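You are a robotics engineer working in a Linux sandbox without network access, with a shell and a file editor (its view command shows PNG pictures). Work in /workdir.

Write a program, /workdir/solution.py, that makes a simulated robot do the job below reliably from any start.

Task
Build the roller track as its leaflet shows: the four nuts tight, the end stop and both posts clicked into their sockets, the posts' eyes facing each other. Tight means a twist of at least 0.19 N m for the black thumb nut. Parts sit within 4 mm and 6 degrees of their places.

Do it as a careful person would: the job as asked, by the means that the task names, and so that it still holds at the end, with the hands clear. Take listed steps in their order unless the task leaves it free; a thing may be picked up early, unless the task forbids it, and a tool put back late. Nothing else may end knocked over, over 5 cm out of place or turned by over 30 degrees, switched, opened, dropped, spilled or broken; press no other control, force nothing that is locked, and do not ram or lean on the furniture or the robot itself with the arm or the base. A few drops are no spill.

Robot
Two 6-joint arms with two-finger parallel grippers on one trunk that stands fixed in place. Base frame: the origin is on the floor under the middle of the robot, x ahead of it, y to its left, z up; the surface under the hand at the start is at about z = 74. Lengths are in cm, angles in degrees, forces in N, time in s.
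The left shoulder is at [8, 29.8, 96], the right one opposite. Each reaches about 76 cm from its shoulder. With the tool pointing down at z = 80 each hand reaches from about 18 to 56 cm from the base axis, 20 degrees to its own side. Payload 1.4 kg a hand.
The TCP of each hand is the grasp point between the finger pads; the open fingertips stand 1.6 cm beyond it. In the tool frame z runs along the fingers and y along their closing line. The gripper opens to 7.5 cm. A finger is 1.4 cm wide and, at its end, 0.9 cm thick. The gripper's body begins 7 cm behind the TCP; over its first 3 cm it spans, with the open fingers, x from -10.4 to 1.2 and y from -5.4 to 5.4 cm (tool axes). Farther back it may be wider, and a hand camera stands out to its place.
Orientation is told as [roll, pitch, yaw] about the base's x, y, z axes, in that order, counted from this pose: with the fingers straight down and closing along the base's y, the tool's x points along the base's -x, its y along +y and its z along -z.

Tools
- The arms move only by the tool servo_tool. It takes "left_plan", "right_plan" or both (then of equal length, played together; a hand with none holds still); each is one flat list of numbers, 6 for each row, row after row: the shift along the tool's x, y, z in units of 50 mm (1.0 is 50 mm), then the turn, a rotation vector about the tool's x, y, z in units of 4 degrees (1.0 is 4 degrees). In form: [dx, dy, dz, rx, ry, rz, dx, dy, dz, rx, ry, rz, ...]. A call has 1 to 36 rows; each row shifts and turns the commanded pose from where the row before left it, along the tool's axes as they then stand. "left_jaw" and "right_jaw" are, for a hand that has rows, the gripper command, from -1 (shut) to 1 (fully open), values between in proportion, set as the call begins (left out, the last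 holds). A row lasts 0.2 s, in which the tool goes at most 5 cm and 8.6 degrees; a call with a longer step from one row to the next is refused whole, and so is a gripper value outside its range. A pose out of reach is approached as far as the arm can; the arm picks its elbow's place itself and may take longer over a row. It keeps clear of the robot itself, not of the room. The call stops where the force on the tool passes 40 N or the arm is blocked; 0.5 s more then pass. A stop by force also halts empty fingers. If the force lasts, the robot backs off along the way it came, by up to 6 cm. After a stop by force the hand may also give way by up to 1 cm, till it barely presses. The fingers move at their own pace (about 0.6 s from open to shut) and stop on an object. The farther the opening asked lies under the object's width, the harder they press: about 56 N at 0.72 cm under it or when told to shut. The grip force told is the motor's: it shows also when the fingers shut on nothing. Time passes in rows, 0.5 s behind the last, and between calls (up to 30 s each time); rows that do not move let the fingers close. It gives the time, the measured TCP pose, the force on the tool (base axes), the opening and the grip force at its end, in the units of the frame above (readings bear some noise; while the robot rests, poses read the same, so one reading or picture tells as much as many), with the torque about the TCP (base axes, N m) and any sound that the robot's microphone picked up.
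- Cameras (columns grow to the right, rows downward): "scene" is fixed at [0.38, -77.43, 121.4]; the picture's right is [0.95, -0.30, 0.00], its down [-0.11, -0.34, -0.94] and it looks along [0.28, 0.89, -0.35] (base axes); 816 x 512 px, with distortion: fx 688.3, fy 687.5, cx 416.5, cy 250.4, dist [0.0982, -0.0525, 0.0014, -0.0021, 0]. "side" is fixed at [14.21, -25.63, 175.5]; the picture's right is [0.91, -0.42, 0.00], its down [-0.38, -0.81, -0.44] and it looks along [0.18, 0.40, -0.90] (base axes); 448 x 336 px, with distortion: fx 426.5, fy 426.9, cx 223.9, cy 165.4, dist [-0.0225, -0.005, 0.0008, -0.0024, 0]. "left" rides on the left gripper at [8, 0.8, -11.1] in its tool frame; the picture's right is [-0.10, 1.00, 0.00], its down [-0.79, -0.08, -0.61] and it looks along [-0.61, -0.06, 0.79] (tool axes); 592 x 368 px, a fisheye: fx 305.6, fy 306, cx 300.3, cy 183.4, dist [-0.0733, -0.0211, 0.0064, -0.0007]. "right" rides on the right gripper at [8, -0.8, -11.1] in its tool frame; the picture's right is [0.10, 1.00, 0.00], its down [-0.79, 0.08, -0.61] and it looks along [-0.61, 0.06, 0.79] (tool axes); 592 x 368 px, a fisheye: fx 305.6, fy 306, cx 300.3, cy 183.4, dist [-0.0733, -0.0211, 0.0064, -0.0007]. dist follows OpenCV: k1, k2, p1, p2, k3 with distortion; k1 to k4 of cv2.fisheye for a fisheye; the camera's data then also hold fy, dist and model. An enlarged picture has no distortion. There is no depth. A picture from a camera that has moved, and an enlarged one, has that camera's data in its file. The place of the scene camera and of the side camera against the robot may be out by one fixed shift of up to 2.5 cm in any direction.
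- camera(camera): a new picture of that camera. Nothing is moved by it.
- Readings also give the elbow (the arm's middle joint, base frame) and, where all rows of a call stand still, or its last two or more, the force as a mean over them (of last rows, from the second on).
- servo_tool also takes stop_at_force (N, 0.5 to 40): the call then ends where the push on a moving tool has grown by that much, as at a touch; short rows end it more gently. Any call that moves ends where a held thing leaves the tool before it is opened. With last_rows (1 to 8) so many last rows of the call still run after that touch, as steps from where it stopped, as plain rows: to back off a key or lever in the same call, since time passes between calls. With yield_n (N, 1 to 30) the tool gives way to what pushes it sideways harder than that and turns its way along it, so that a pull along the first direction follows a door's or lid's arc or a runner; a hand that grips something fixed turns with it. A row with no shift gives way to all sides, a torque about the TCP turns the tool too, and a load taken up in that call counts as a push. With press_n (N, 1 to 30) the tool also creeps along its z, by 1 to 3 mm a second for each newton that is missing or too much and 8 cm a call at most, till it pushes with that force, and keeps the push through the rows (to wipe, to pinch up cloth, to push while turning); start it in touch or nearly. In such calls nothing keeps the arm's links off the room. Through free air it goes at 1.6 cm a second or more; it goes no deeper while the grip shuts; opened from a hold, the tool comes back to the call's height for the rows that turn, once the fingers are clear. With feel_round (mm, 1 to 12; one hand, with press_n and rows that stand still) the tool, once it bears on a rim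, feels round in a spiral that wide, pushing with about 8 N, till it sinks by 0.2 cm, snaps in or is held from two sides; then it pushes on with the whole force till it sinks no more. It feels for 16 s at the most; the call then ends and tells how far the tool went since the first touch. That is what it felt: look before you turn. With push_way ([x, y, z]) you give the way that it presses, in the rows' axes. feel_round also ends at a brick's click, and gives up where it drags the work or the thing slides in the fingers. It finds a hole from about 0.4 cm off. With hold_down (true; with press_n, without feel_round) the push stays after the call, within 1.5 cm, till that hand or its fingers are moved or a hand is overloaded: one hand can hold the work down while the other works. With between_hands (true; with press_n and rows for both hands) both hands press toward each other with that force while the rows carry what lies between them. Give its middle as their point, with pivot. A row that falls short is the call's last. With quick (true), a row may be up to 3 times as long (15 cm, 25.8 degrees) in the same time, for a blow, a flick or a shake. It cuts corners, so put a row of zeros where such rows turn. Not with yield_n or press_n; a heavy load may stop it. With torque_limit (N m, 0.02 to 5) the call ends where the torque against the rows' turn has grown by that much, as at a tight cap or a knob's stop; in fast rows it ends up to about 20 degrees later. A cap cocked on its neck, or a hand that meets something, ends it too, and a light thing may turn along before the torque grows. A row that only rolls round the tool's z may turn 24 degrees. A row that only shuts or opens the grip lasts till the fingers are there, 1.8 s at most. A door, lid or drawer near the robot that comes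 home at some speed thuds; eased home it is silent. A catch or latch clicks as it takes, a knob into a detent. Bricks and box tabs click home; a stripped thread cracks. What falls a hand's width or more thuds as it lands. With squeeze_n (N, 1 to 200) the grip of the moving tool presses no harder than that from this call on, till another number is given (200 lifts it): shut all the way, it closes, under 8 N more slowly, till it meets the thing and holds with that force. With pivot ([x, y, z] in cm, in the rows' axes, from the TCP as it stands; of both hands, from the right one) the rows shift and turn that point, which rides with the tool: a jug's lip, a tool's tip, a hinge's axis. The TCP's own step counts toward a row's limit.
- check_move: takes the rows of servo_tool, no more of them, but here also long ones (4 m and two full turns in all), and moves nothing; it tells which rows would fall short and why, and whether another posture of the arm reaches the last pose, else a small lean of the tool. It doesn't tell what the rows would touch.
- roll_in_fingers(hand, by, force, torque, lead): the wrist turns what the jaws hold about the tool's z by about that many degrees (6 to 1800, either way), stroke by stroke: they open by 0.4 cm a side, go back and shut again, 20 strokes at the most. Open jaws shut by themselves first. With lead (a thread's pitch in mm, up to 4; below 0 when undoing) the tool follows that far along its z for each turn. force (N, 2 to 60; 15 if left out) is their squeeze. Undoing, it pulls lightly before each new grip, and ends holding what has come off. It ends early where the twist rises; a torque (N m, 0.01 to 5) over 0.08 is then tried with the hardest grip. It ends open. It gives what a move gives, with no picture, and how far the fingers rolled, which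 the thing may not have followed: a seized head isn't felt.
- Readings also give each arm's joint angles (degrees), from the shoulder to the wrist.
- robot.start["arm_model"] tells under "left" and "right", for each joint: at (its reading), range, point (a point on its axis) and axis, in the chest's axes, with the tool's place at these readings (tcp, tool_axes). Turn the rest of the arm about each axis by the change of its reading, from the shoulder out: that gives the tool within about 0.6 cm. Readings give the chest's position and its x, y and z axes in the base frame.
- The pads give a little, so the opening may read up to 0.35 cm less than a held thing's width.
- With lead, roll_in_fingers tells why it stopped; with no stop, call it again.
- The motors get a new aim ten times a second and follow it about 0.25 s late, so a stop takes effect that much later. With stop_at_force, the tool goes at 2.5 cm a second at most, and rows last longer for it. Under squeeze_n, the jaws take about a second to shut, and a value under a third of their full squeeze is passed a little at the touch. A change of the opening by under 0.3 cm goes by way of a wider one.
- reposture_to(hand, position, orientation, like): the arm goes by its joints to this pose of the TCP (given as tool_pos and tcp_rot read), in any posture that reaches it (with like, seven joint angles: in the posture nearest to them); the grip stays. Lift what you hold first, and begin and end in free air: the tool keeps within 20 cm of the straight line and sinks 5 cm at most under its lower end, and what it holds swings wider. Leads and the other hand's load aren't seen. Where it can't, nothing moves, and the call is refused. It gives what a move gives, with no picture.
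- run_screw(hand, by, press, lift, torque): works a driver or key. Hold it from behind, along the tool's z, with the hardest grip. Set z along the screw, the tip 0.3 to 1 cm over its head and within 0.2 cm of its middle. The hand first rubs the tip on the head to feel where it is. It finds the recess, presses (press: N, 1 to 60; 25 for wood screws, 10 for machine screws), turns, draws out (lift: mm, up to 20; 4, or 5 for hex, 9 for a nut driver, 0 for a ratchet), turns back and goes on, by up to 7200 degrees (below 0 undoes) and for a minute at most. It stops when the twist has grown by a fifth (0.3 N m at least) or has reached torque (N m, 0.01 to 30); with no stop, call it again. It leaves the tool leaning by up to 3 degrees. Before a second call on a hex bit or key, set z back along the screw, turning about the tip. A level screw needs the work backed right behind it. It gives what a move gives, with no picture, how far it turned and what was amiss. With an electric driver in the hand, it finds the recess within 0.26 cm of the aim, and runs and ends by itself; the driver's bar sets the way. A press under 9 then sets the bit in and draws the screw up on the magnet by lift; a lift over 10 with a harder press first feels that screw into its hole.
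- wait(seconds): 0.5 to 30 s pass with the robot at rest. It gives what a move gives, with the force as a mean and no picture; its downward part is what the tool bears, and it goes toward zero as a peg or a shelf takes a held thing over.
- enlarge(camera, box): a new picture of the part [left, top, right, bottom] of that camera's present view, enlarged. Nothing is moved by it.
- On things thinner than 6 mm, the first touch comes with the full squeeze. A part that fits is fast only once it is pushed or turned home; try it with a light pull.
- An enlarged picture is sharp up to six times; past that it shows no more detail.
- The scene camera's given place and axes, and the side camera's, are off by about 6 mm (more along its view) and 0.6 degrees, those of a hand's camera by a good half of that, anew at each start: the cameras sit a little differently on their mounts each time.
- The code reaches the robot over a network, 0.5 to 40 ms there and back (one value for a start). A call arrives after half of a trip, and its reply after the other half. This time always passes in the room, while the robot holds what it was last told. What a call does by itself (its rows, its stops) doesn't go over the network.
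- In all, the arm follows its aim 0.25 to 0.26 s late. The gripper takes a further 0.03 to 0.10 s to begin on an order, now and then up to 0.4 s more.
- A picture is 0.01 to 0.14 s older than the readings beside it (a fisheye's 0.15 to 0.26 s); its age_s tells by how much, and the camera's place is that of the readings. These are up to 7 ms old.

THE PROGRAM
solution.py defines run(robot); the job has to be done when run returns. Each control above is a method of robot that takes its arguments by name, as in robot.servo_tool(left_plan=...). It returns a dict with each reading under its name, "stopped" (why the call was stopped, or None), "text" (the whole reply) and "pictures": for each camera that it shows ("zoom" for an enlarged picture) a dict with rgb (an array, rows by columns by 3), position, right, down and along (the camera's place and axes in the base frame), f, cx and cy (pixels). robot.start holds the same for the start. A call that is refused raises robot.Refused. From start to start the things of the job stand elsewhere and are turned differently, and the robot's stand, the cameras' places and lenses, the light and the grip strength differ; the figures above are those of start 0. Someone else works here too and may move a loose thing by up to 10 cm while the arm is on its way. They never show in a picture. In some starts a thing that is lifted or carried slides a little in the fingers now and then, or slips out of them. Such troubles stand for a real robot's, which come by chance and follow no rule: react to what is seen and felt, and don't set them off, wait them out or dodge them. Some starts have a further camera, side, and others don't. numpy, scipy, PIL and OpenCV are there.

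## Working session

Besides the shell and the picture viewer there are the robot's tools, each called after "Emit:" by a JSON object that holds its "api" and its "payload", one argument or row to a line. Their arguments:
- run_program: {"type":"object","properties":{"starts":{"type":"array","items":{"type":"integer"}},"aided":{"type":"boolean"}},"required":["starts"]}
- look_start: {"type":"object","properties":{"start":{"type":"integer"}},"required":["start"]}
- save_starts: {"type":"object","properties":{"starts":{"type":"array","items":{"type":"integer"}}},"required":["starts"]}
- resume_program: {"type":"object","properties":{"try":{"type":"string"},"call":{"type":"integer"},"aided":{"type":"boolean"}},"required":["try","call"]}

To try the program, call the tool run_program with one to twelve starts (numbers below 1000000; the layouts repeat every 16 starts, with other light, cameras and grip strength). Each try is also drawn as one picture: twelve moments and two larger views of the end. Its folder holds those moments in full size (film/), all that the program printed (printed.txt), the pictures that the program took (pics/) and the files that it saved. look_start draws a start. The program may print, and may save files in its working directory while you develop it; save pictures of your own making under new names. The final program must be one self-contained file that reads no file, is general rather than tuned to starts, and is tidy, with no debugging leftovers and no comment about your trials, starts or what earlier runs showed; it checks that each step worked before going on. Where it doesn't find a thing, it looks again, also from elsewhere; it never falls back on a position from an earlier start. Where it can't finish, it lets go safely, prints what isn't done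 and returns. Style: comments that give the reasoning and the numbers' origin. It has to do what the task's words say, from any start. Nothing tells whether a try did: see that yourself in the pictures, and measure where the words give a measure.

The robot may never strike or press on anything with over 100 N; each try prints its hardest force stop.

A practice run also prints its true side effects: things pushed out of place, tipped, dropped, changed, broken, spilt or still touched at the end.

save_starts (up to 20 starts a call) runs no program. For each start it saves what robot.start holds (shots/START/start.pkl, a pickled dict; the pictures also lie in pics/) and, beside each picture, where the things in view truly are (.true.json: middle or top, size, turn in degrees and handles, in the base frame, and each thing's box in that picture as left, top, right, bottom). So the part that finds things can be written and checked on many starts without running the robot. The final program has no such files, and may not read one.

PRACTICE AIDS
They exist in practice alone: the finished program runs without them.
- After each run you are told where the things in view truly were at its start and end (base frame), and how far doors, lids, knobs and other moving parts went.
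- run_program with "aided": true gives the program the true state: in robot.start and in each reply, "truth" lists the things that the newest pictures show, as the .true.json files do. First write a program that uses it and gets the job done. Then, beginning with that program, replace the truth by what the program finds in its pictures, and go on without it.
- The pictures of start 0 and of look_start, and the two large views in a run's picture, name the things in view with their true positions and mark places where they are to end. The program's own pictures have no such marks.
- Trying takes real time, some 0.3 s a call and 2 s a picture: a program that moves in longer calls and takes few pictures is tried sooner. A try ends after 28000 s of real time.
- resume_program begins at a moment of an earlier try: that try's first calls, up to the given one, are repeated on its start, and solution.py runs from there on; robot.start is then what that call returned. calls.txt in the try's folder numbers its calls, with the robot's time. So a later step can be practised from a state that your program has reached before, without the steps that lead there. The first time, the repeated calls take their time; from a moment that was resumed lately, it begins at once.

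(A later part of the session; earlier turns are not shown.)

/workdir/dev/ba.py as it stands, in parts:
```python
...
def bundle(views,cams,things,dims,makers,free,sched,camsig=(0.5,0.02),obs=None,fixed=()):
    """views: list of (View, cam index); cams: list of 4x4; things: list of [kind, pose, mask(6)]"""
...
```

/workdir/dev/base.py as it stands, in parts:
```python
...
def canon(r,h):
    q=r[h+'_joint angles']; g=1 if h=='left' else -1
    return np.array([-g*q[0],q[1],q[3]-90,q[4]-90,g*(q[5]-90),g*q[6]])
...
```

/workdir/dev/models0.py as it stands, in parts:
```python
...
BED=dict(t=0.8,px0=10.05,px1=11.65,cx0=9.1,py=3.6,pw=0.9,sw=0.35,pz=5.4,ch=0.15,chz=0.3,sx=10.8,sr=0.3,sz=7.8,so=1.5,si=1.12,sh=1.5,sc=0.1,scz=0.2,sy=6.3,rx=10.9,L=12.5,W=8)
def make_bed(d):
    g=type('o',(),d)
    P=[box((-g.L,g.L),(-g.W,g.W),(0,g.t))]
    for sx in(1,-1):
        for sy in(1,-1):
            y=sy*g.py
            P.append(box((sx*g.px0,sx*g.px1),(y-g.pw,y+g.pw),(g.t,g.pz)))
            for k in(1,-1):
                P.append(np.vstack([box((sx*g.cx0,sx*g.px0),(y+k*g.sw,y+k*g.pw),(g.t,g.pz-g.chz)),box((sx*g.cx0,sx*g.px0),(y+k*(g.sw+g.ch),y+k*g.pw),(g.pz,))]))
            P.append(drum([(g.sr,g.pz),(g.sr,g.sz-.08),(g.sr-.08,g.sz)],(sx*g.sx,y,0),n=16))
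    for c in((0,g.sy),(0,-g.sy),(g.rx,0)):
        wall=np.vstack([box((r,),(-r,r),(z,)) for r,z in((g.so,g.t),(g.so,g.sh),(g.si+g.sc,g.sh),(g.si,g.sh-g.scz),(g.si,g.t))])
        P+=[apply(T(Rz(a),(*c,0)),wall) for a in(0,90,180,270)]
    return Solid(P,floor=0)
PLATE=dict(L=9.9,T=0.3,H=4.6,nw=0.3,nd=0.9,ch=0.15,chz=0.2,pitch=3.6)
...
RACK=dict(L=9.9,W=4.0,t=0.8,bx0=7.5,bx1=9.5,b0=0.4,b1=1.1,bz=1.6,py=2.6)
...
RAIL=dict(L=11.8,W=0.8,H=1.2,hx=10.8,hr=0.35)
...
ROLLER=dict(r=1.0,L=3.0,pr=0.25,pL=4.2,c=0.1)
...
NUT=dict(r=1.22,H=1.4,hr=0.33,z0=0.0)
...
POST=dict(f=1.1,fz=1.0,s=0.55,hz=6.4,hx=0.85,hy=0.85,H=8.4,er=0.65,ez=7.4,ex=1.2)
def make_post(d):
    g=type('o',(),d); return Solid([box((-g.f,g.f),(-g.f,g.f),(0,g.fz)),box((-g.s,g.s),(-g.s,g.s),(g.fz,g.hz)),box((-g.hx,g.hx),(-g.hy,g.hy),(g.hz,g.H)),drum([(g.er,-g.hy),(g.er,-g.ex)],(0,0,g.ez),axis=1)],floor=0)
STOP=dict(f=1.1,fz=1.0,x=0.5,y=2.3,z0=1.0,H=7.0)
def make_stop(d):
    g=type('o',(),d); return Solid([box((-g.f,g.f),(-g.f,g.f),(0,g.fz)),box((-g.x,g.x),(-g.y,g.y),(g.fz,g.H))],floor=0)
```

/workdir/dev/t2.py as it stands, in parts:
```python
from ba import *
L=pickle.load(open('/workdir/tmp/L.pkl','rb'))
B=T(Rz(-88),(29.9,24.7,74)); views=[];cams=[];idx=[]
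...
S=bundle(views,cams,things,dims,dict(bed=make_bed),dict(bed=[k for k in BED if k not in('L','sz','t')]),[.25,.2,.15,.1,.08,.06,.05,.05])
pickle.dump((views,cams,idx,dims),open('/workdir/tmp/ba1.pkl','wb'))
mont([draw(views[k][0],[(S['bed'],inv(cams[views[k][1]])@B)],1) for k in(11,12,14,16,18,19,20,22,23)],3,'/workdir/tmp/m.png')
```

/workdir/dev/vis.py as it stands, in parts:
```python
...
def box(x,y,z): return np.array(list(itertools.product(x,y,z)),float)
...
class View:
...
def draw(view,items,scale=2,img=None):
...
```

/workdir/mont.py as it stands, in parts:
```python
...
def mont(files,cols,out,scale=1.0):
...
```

View /workdir/tmp/m.png

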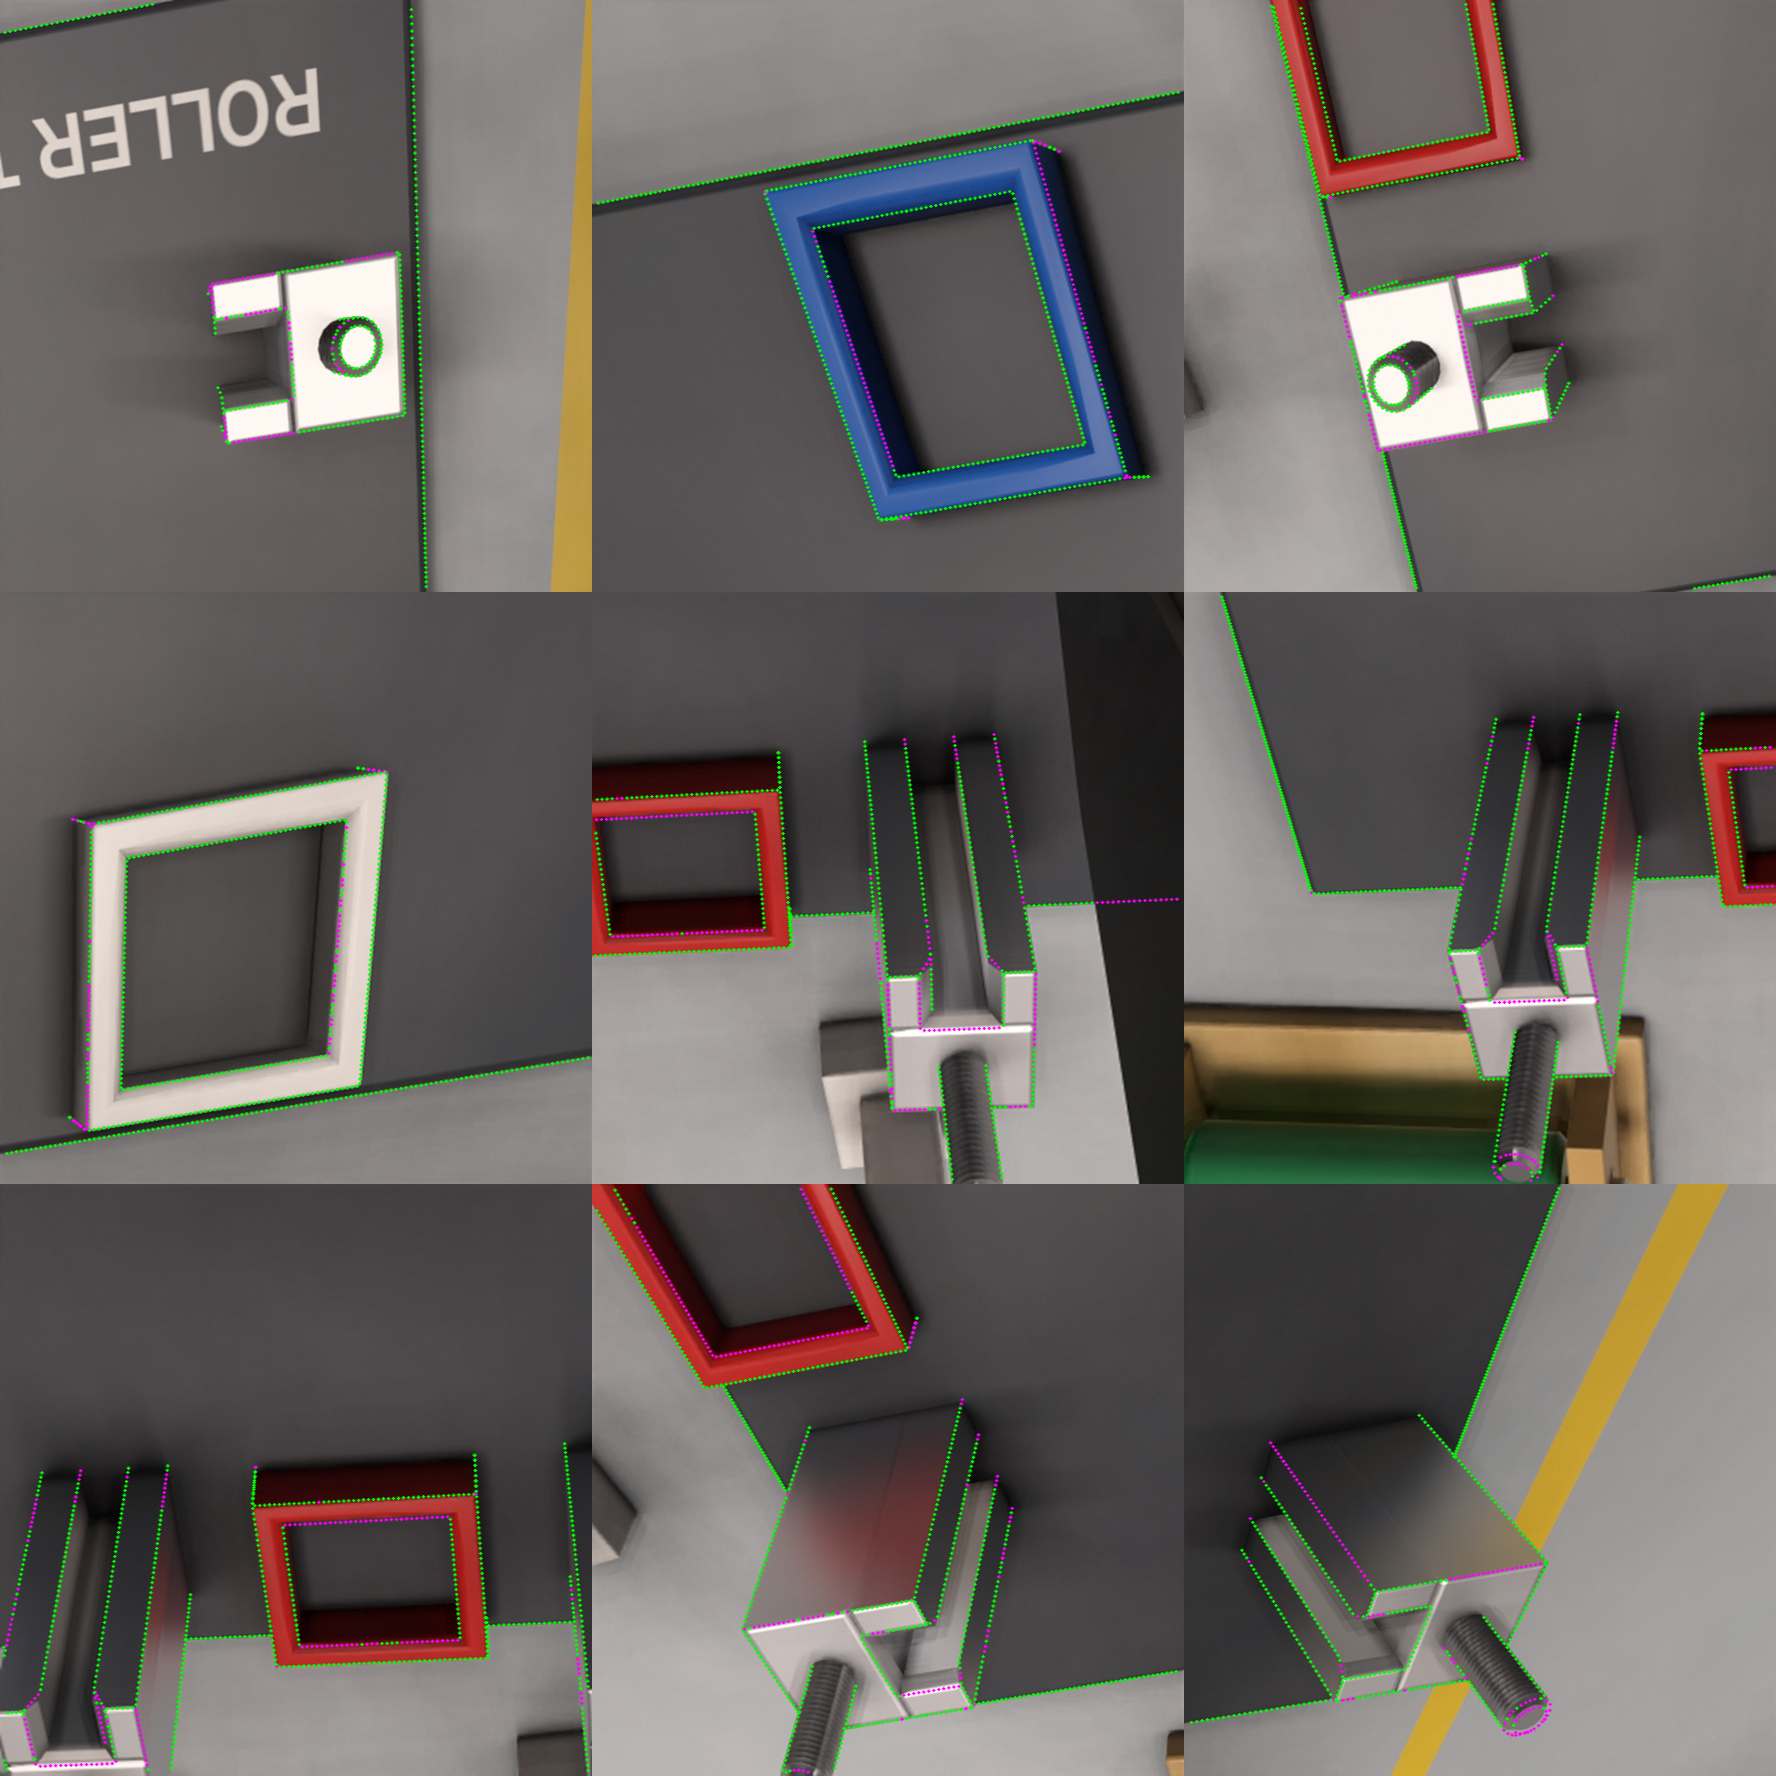

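```bash
cd /workdir/dev; python3 - <<'EOF'
import re
s=open('models0.py').read()
s=re.sub(r"BED=dict\(.*\)\n","BED=dict(t=0.7,px0=9.97,bc=0.17,px1=11.6,cx0=9.2,py=3.6,pw=0.89,sw=0.35,pz=5.4,ch=0.17,chz=0.3,sx=10.8,sr=0.29,sz=7.8,so=1.5,si=1.13,sh=1.58,sc=0.12,scz=0.12,sy=6.2,rx=10.8,L=12.5,W=8)\n",s,1)
s=s.replace("P.append(box((sx*g.px0,sx*g.px1),(y-g.pw,y+g.pw),(g.t,g.pz)))","P.append(np.vstack([box((sx*g.px0,sx*g.px1),(y-g.pw,y+g.pw),(g.t,g.pz-g.chz)),box((sx*(g.px0+g.bc),sx*g.px1),(y-g.pw,y+g.pw),(g.pz,))]))")
s=s.replace("box((sx*g.cx0,sx*g.px0),(y+k*(g.sw+g.ch)","box((sx*g.cx0,sx*(g.px0+g.bc)),(y+k*(g.sw+g.ch)")
open('models0.py','w').write(s)
EOF
cat > t3.py <<'EOF'
from ba import *
L=pickle.load(open('/workdir/tmp/L.pkl','rb'))
views,cams,idx,_=pickle.load(open('/workdir/tmp/ba1.pkl','rb'))
cams=[T(p=(0,0,-0.1))@c for c in cams]
B=T(Rz(-88),(29.9,24.7,74))
dims=dict(bed=dict(BED),plate=dict(PLATE),rack=dict(RACK),rail=dict(RAIL),roller=dict(ROLLER),nut=dict(NUT),post=dict(POST),stop=dict(STOP)); things=[['bed',B,np.zeros(6)]]
mk=dict(bed=make_bed,plate=make_plate,rack=make_rack,rail=make_rail,roller=make_roller,nut=make_nut,post=make_post,stop=make_stop)
S=bundle(views,cams,things,dims,mk,dict(bed=[k for k in BED if k not in('L','pz')]),[.12,.1,.08,.06,.05,.05])
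flat=np.array([1,1,0,0,0,1.])
for t in L[0]['truth']:
    k={'notched':'plate','guide':'rail','black':'nut','light':'post','reflector':'post'}.get(t['name'].split()[0])
    if k: things.append([k,T(Rz(t['yaw']),(*t['centre'][:2],t['foot_top_z'][0])),flat])
    if 'roller' in t['name']: things.append(['roller',T(Rz(t['yaw']),t['centre']),np.array([1,1,1,0,0,1.])])
things.append(['rack',T(Rz(-93),(44.9,25.75,74)),flat])
keep=[k for k,i in enumerate(idx) if i>=37]
sub=[views[k] for k in keep]
S=bundle(sub,cams,things,dims,mk,dict(post=[k for k in POST if k!='H'],rack=list(RACK)),[.4,.3,.25,.2],camsig=(0.02,0.001))
S=bundle(sub,cams,things,dims,mk,dict(post=[k for k in POST if k!='H'],rack=list(RACK),plate=list(PLATE),rail=list(RAIL),roller=list(ROLLER),nut=['r','H','hr']),[.2,.15,.1,.08,.06,.05])
for t in things: print(t[0],np.round(t[1][:3,3],2),np.round(np.degrees(vr(t[1][:3,:3])),1))
pickle.dump((views,cams,idx,dims,things),open('/workdir/tmp/ba2.pkl','wb'))
def dr(k):
    v,c=views[idx.index(k)]; it=[(S[t[0]],inv(cams[c])@t[1]) for t in things]
    return draw(v,[(s,M,[(a,b,0) for a,b in it if b is not M]) for s,M in it],1)
mont([dr(k) for k in(41,42,45,46,51,55,56,60,64)],3,'/workdir/tmp/m.png')
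EOF
time OMP_NUM_THREADS=1 python3 t3.py
```

```text
bed {'t': 0.748, 'px0': 10.031, 'bc': 0.141, 'px1': 11.612, 'cx0': 9.216, 'py': 3.606, 'pw': 0.893, 'sw': 0.34, 'pz': 5.4, 'ch': 0.167, 'chz': 0.176, 'sx': 10.813, 'sr': 0.287, 'sz': 7.613, 'so': 1.5, 'si': 1.13, 'sh': 1.58, 'sc': -0.0, 'scz': 0.076, 'sy': 6.208, 'rx': 10.813, 'L': 12.5, 'W': 7.999}
post {'f': 1.101, 'fz': 1.152, 's': 0.574, 'hz': 6.203, 'hx': 0.966, 'hy': 0.754, 'H': 8.4, 'er': 1.008, 'ez': 7.291, 'ex': 0.796}
rack {'L': 9.478, 'W': 4.178, 't': 0.703, 'bx0': 7.022, 'bx1': 9.394, 'b0': 0.428, 'b1': 1.18, 'bz': 2.122, 'py': 2.601}
post {'f': 1.102, 'fz': 1.06, 's': 0.573, 'hz': 6.111, 'hx': 0.973, 'hy': 0.732, 'H': 8.4, 'er': 0.965, 'ez': 7.218, 'ex': 0.806}
rack {'L': 9.491, 'W': 4.188, 't': 0.637, 'bx0': 7.026, 'bx1': 9.406, 'b0': 0.45, 'b1': 1.193, 'bz': 2.06, 'py': 2.603}
plate {'L': 9.892, 'T': 0.286, 'H': 4.432, 'nw': 0.343, 'nd': 1.451, 'ch': 0.143, 'chz': 0.17, 'pitch': 3.602}
rail {'L': 11.765, 'W': 0.794, 'H': 1.12, 'hx': 10.764, 'hr': 0.337}
roller {'r': 1.005, 'L': 3.131, 'pr': -0.0, 'pL': 4.192, 'c': 0.001}
nut {'r': 1.193, 'H': 1.333, 'hr': 0.388, 'z0': 0.0}
bed [29.9 24.7 74. ] [  0.   0. -88.]
plate [42.32 25.85 74.8 ] [ -0.   -0.  -93.4]
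rail [46.2   0.67 74.  ] [  0.    0.  -89.3]
plate [47.51 25.54 74.8 ] [ -0.   -0.  -93.4]
rail [53.56 -0.91 74.  ] [ -0.  -0. -92.]
roller [22.63  6.21 75.77] [ -0.   -0.  -93.3]
roller [22.42  2.61 75.79] [ -0.   -0.  -93.3]
roller [22.21 -1.   75.77] [ -0.   -0.  -93.3]
roller [22.   -4.59 75.79] [ -0.   -0.  -93.4]
roller [21.79 -8.24 75.73] [ -0.   -0.  -93.3]
nut [ 34.31 -11.21  74.  ] [  0.    0.  134.7]
nut [ 49.22 -17.52  74.  ] [  0.    0.  -67.2]
nut [53.32 26.12 74.  ] [  0.   0. 146.]
nut [39.73 -1.7  74.  ] [  0.    0.  -30.9]
post [33.68 -6.22 74.  ] [  -0.   -0. -125.]
post [33.5   8.15 74.  ] [0.  0.  7.6]
rack [44.93 25.68 74.  ] [ -0.   -0.  -93.4]<stdin>:3: DeprecationWarning: 'count' is passed as positional argument

real	0m25.001s
user	0m23.011s
sys	0m1.852s
```

View /workdir/tmp/m.png

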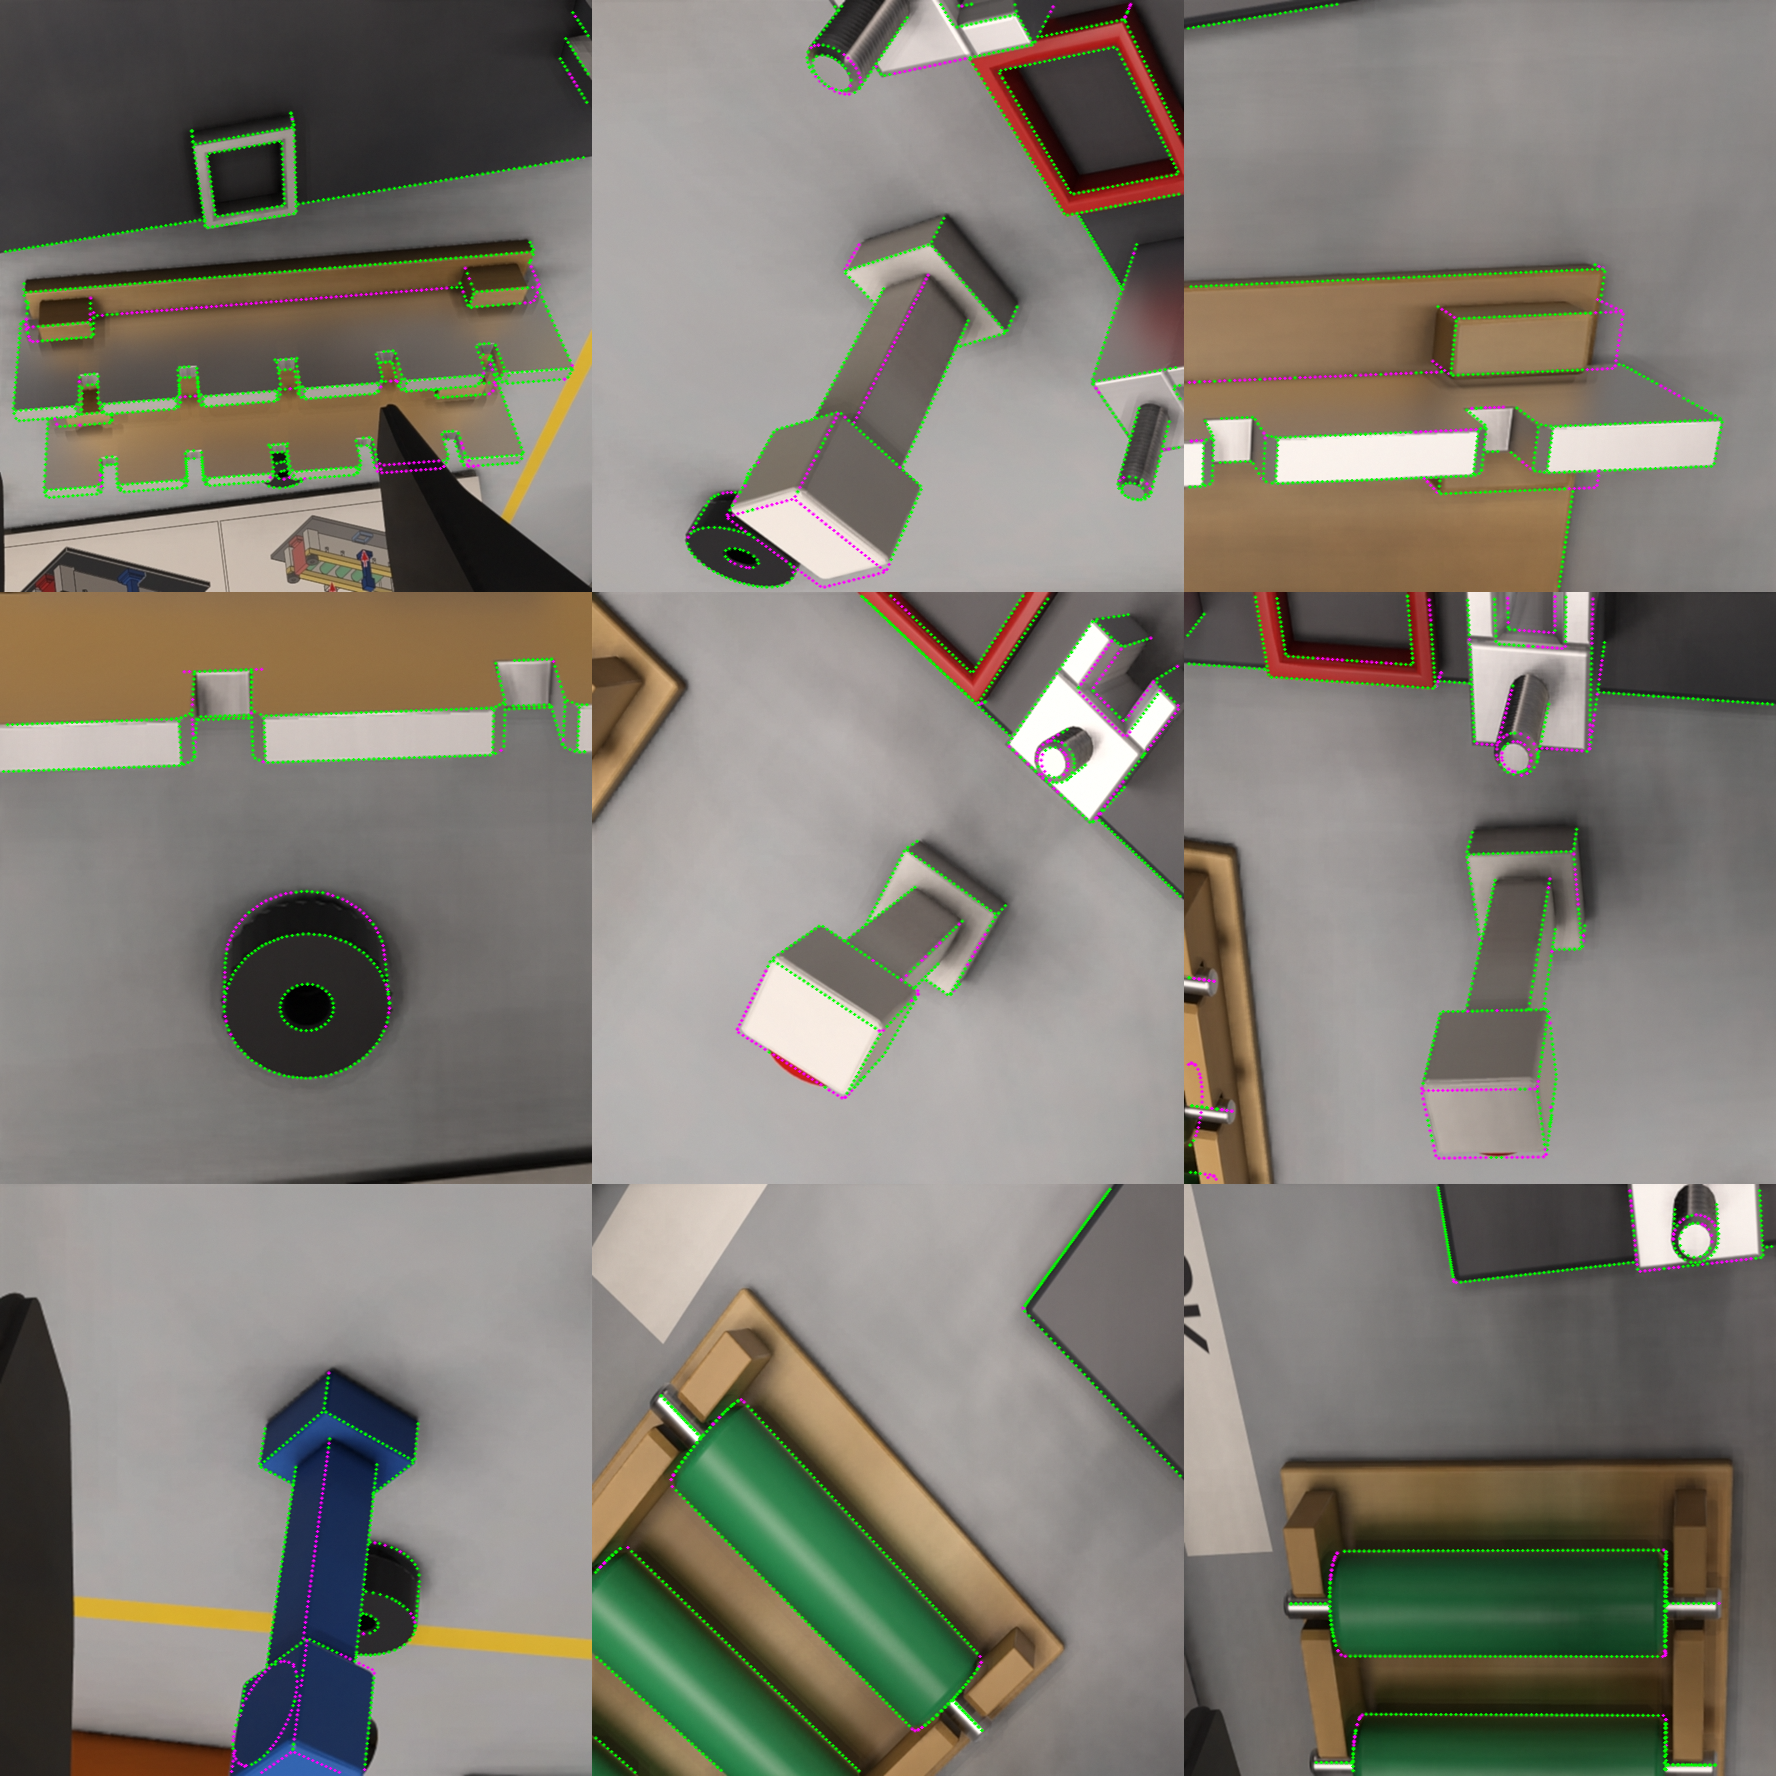

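```bash
cd /workdir/dev; sed -i 's/drum(\[(g.er,-g.hy),(g.er,-g.ex)\]/drum([(g.er,g.hy),(g.er,g.ex)]/' models0.py; cat > t4.py <<'EOF'
from ba import *
L=pickle.load(open('/workdir/tmp/L.pkl','rb'))
views,cams,idx,dims,things=pickle.load(open('/workdir/tmp/ba2.pkl','rb'))
mk=dict(bed=make_bed,plate=make_plate,rack=make_rack,rail=make_rail,roller=make_roller,nut=make_nut,post=make_post,stop=make_stop)
cams=[T(p=(0,0,0.2))@c for c in cams]
dims['bed'].update(t=0.95,pz=5.6,sz=7.8,sh=1.78,sc=0.1,scz=0.15)
dims['plate']['H']=4.6; dims['rail']['H']=1.2; dims['roller'].update(pr=0.26,c=0.08); dims['nut'].update(H=1.4); dims['rack'].update(t=0.8,bx1=9.0,bz=2.2)
dims['post'].update(er=0.7,ex=1.2,ez=7.4,hz=6.3,fz=1.2,hy=0.78)
for t in things:
    if t[0]=='roller': t[1][2,3]=75.97
things[15][1]=things[15][1]@T(Rz(180))
keep=[k for k,i in enumerate(idx) if i>=37]
sub=[views[k] for k in keep]
fr=dict(post=[k for k in POST],rack=list(RACK),plate=list(PLATE),rail=list(RAIL),roller=['r','L','pL'],nut=['r','H','hr'])
S=bundle(sub,cams,things,dims,mk,fr,[.2,.15,.1,.08,.06,.05])
for t in things: print(t[0],np.round(t[1][:3,3],2),np.round(np.degrees(vr(t[1][:3,:3])),1))
pickle.dump((views,cams,idx,dims,things),open('/workdir/tmp/ba3.pkl','wb'))
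ims=[]
for i in (68,69,70,71,72,73,74,76,77):
    e=L[i]; v=View(e['pic']); C=v.told.copy(); R=Rz(canon(e['r'],'right')[0]); C=T(R@Ry(3.3)@R.T@C[:3,:3],C[:3,3]+[0.4,0.,0.])
    it=[(S[t[0]],inv(C)@t[1]) for t in things]+[(make_stop(STOP),inv(C)@T(Rz(100),(21.5,-15.5,74)))]
    ims.append(draw(v,it,1))
mont(ims,3,'/workdir/tmp/m.png')
EOF
time OMP_NUM_THREADS=1 python3 t4.py
```

```text
post {'f': 1.106, 'fz': 1.162, 's': 0.575, 'hz': 6.247, 'hx': 0.966, 'hy': 0.76, 'H': 8.355, 'er': 0.668, 'ez': 7.32, 'ex': 1.16}
rack {'L': 9.511, 'W': 4.199, 't': 0.747, 'bx0': 7.039, 'bx1': 8.992, 'b0': 0.453, 'b1': 1.194, 'bz': 2.178, 'py': 2.608}
plate {'L': 9.912, 'T': 0.285, 'H': 4.546, 'nw': 0.344, 'nd': 1.459, 'ch': 0.144, 'chz': 0.162, 'pitch': 3.609}
rail {'L': 11.841, 'W': 0.796, 'H': 1.14, 'hx': 10.837, 'hr': 0.339}
roller {'r': 1.0, 'L': 3.132, 'pr': 0.26, 'pL': 4.188, 'c': 0.08}
nut {'r': 1.198, 'H': 1.369, 'hr': 0.389, 'z0': 0.0}
bed [29.9 24.7 74. ] [  0.   0. -88.]
plate [42.35 25.86 74.8 ] [ -0.   -0.  -93.4]
rail [46.27  0.56 74.  ] [  0.    0.  -89.2]
plate [47.55 25.55 74.8 ] [ -0.   -0.  -93.5]
rail [53.67 -1.03 74.  ] [ -0.   -0.  -91.9]
roller [22.63  6.22 76.  ] [ -0.   -0.  -93.4]
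roller [22.42  2.64 76.03] [ -0.   -0.  -93.3]
roller [22.2  -0.93 76.07] [ -0.   -0.  -93.3]
roller [22.   -4.49 76.11] [ -0.   -0.  -93.3]
roller [21.79 -8.12 76.04] [ -0.   -0.  -93.3]
nut [ 34.33 -11.42  74.  ] [  0.    0.  134.9]
nut [ 49.27 -17.56  74.  ] [  0.    0.  -68.4]
nut [53.4  26.13 74.  ] [  0.    0.  146.3]
nut [39.78 -1.82 74.  ] [  0.    0.  -28.2]
post [33.69 -6.31 74.  ] [  -0.    -0.  -124.7]
post [33.51  8.11 74.  ] [  -0.    -0.  -172.1]
rack [44.96 25.7  74.  ] [ -0.   -0.  -93.4]
real	0m12.135s
user	0m10.626s
sys	0m1.487s
```

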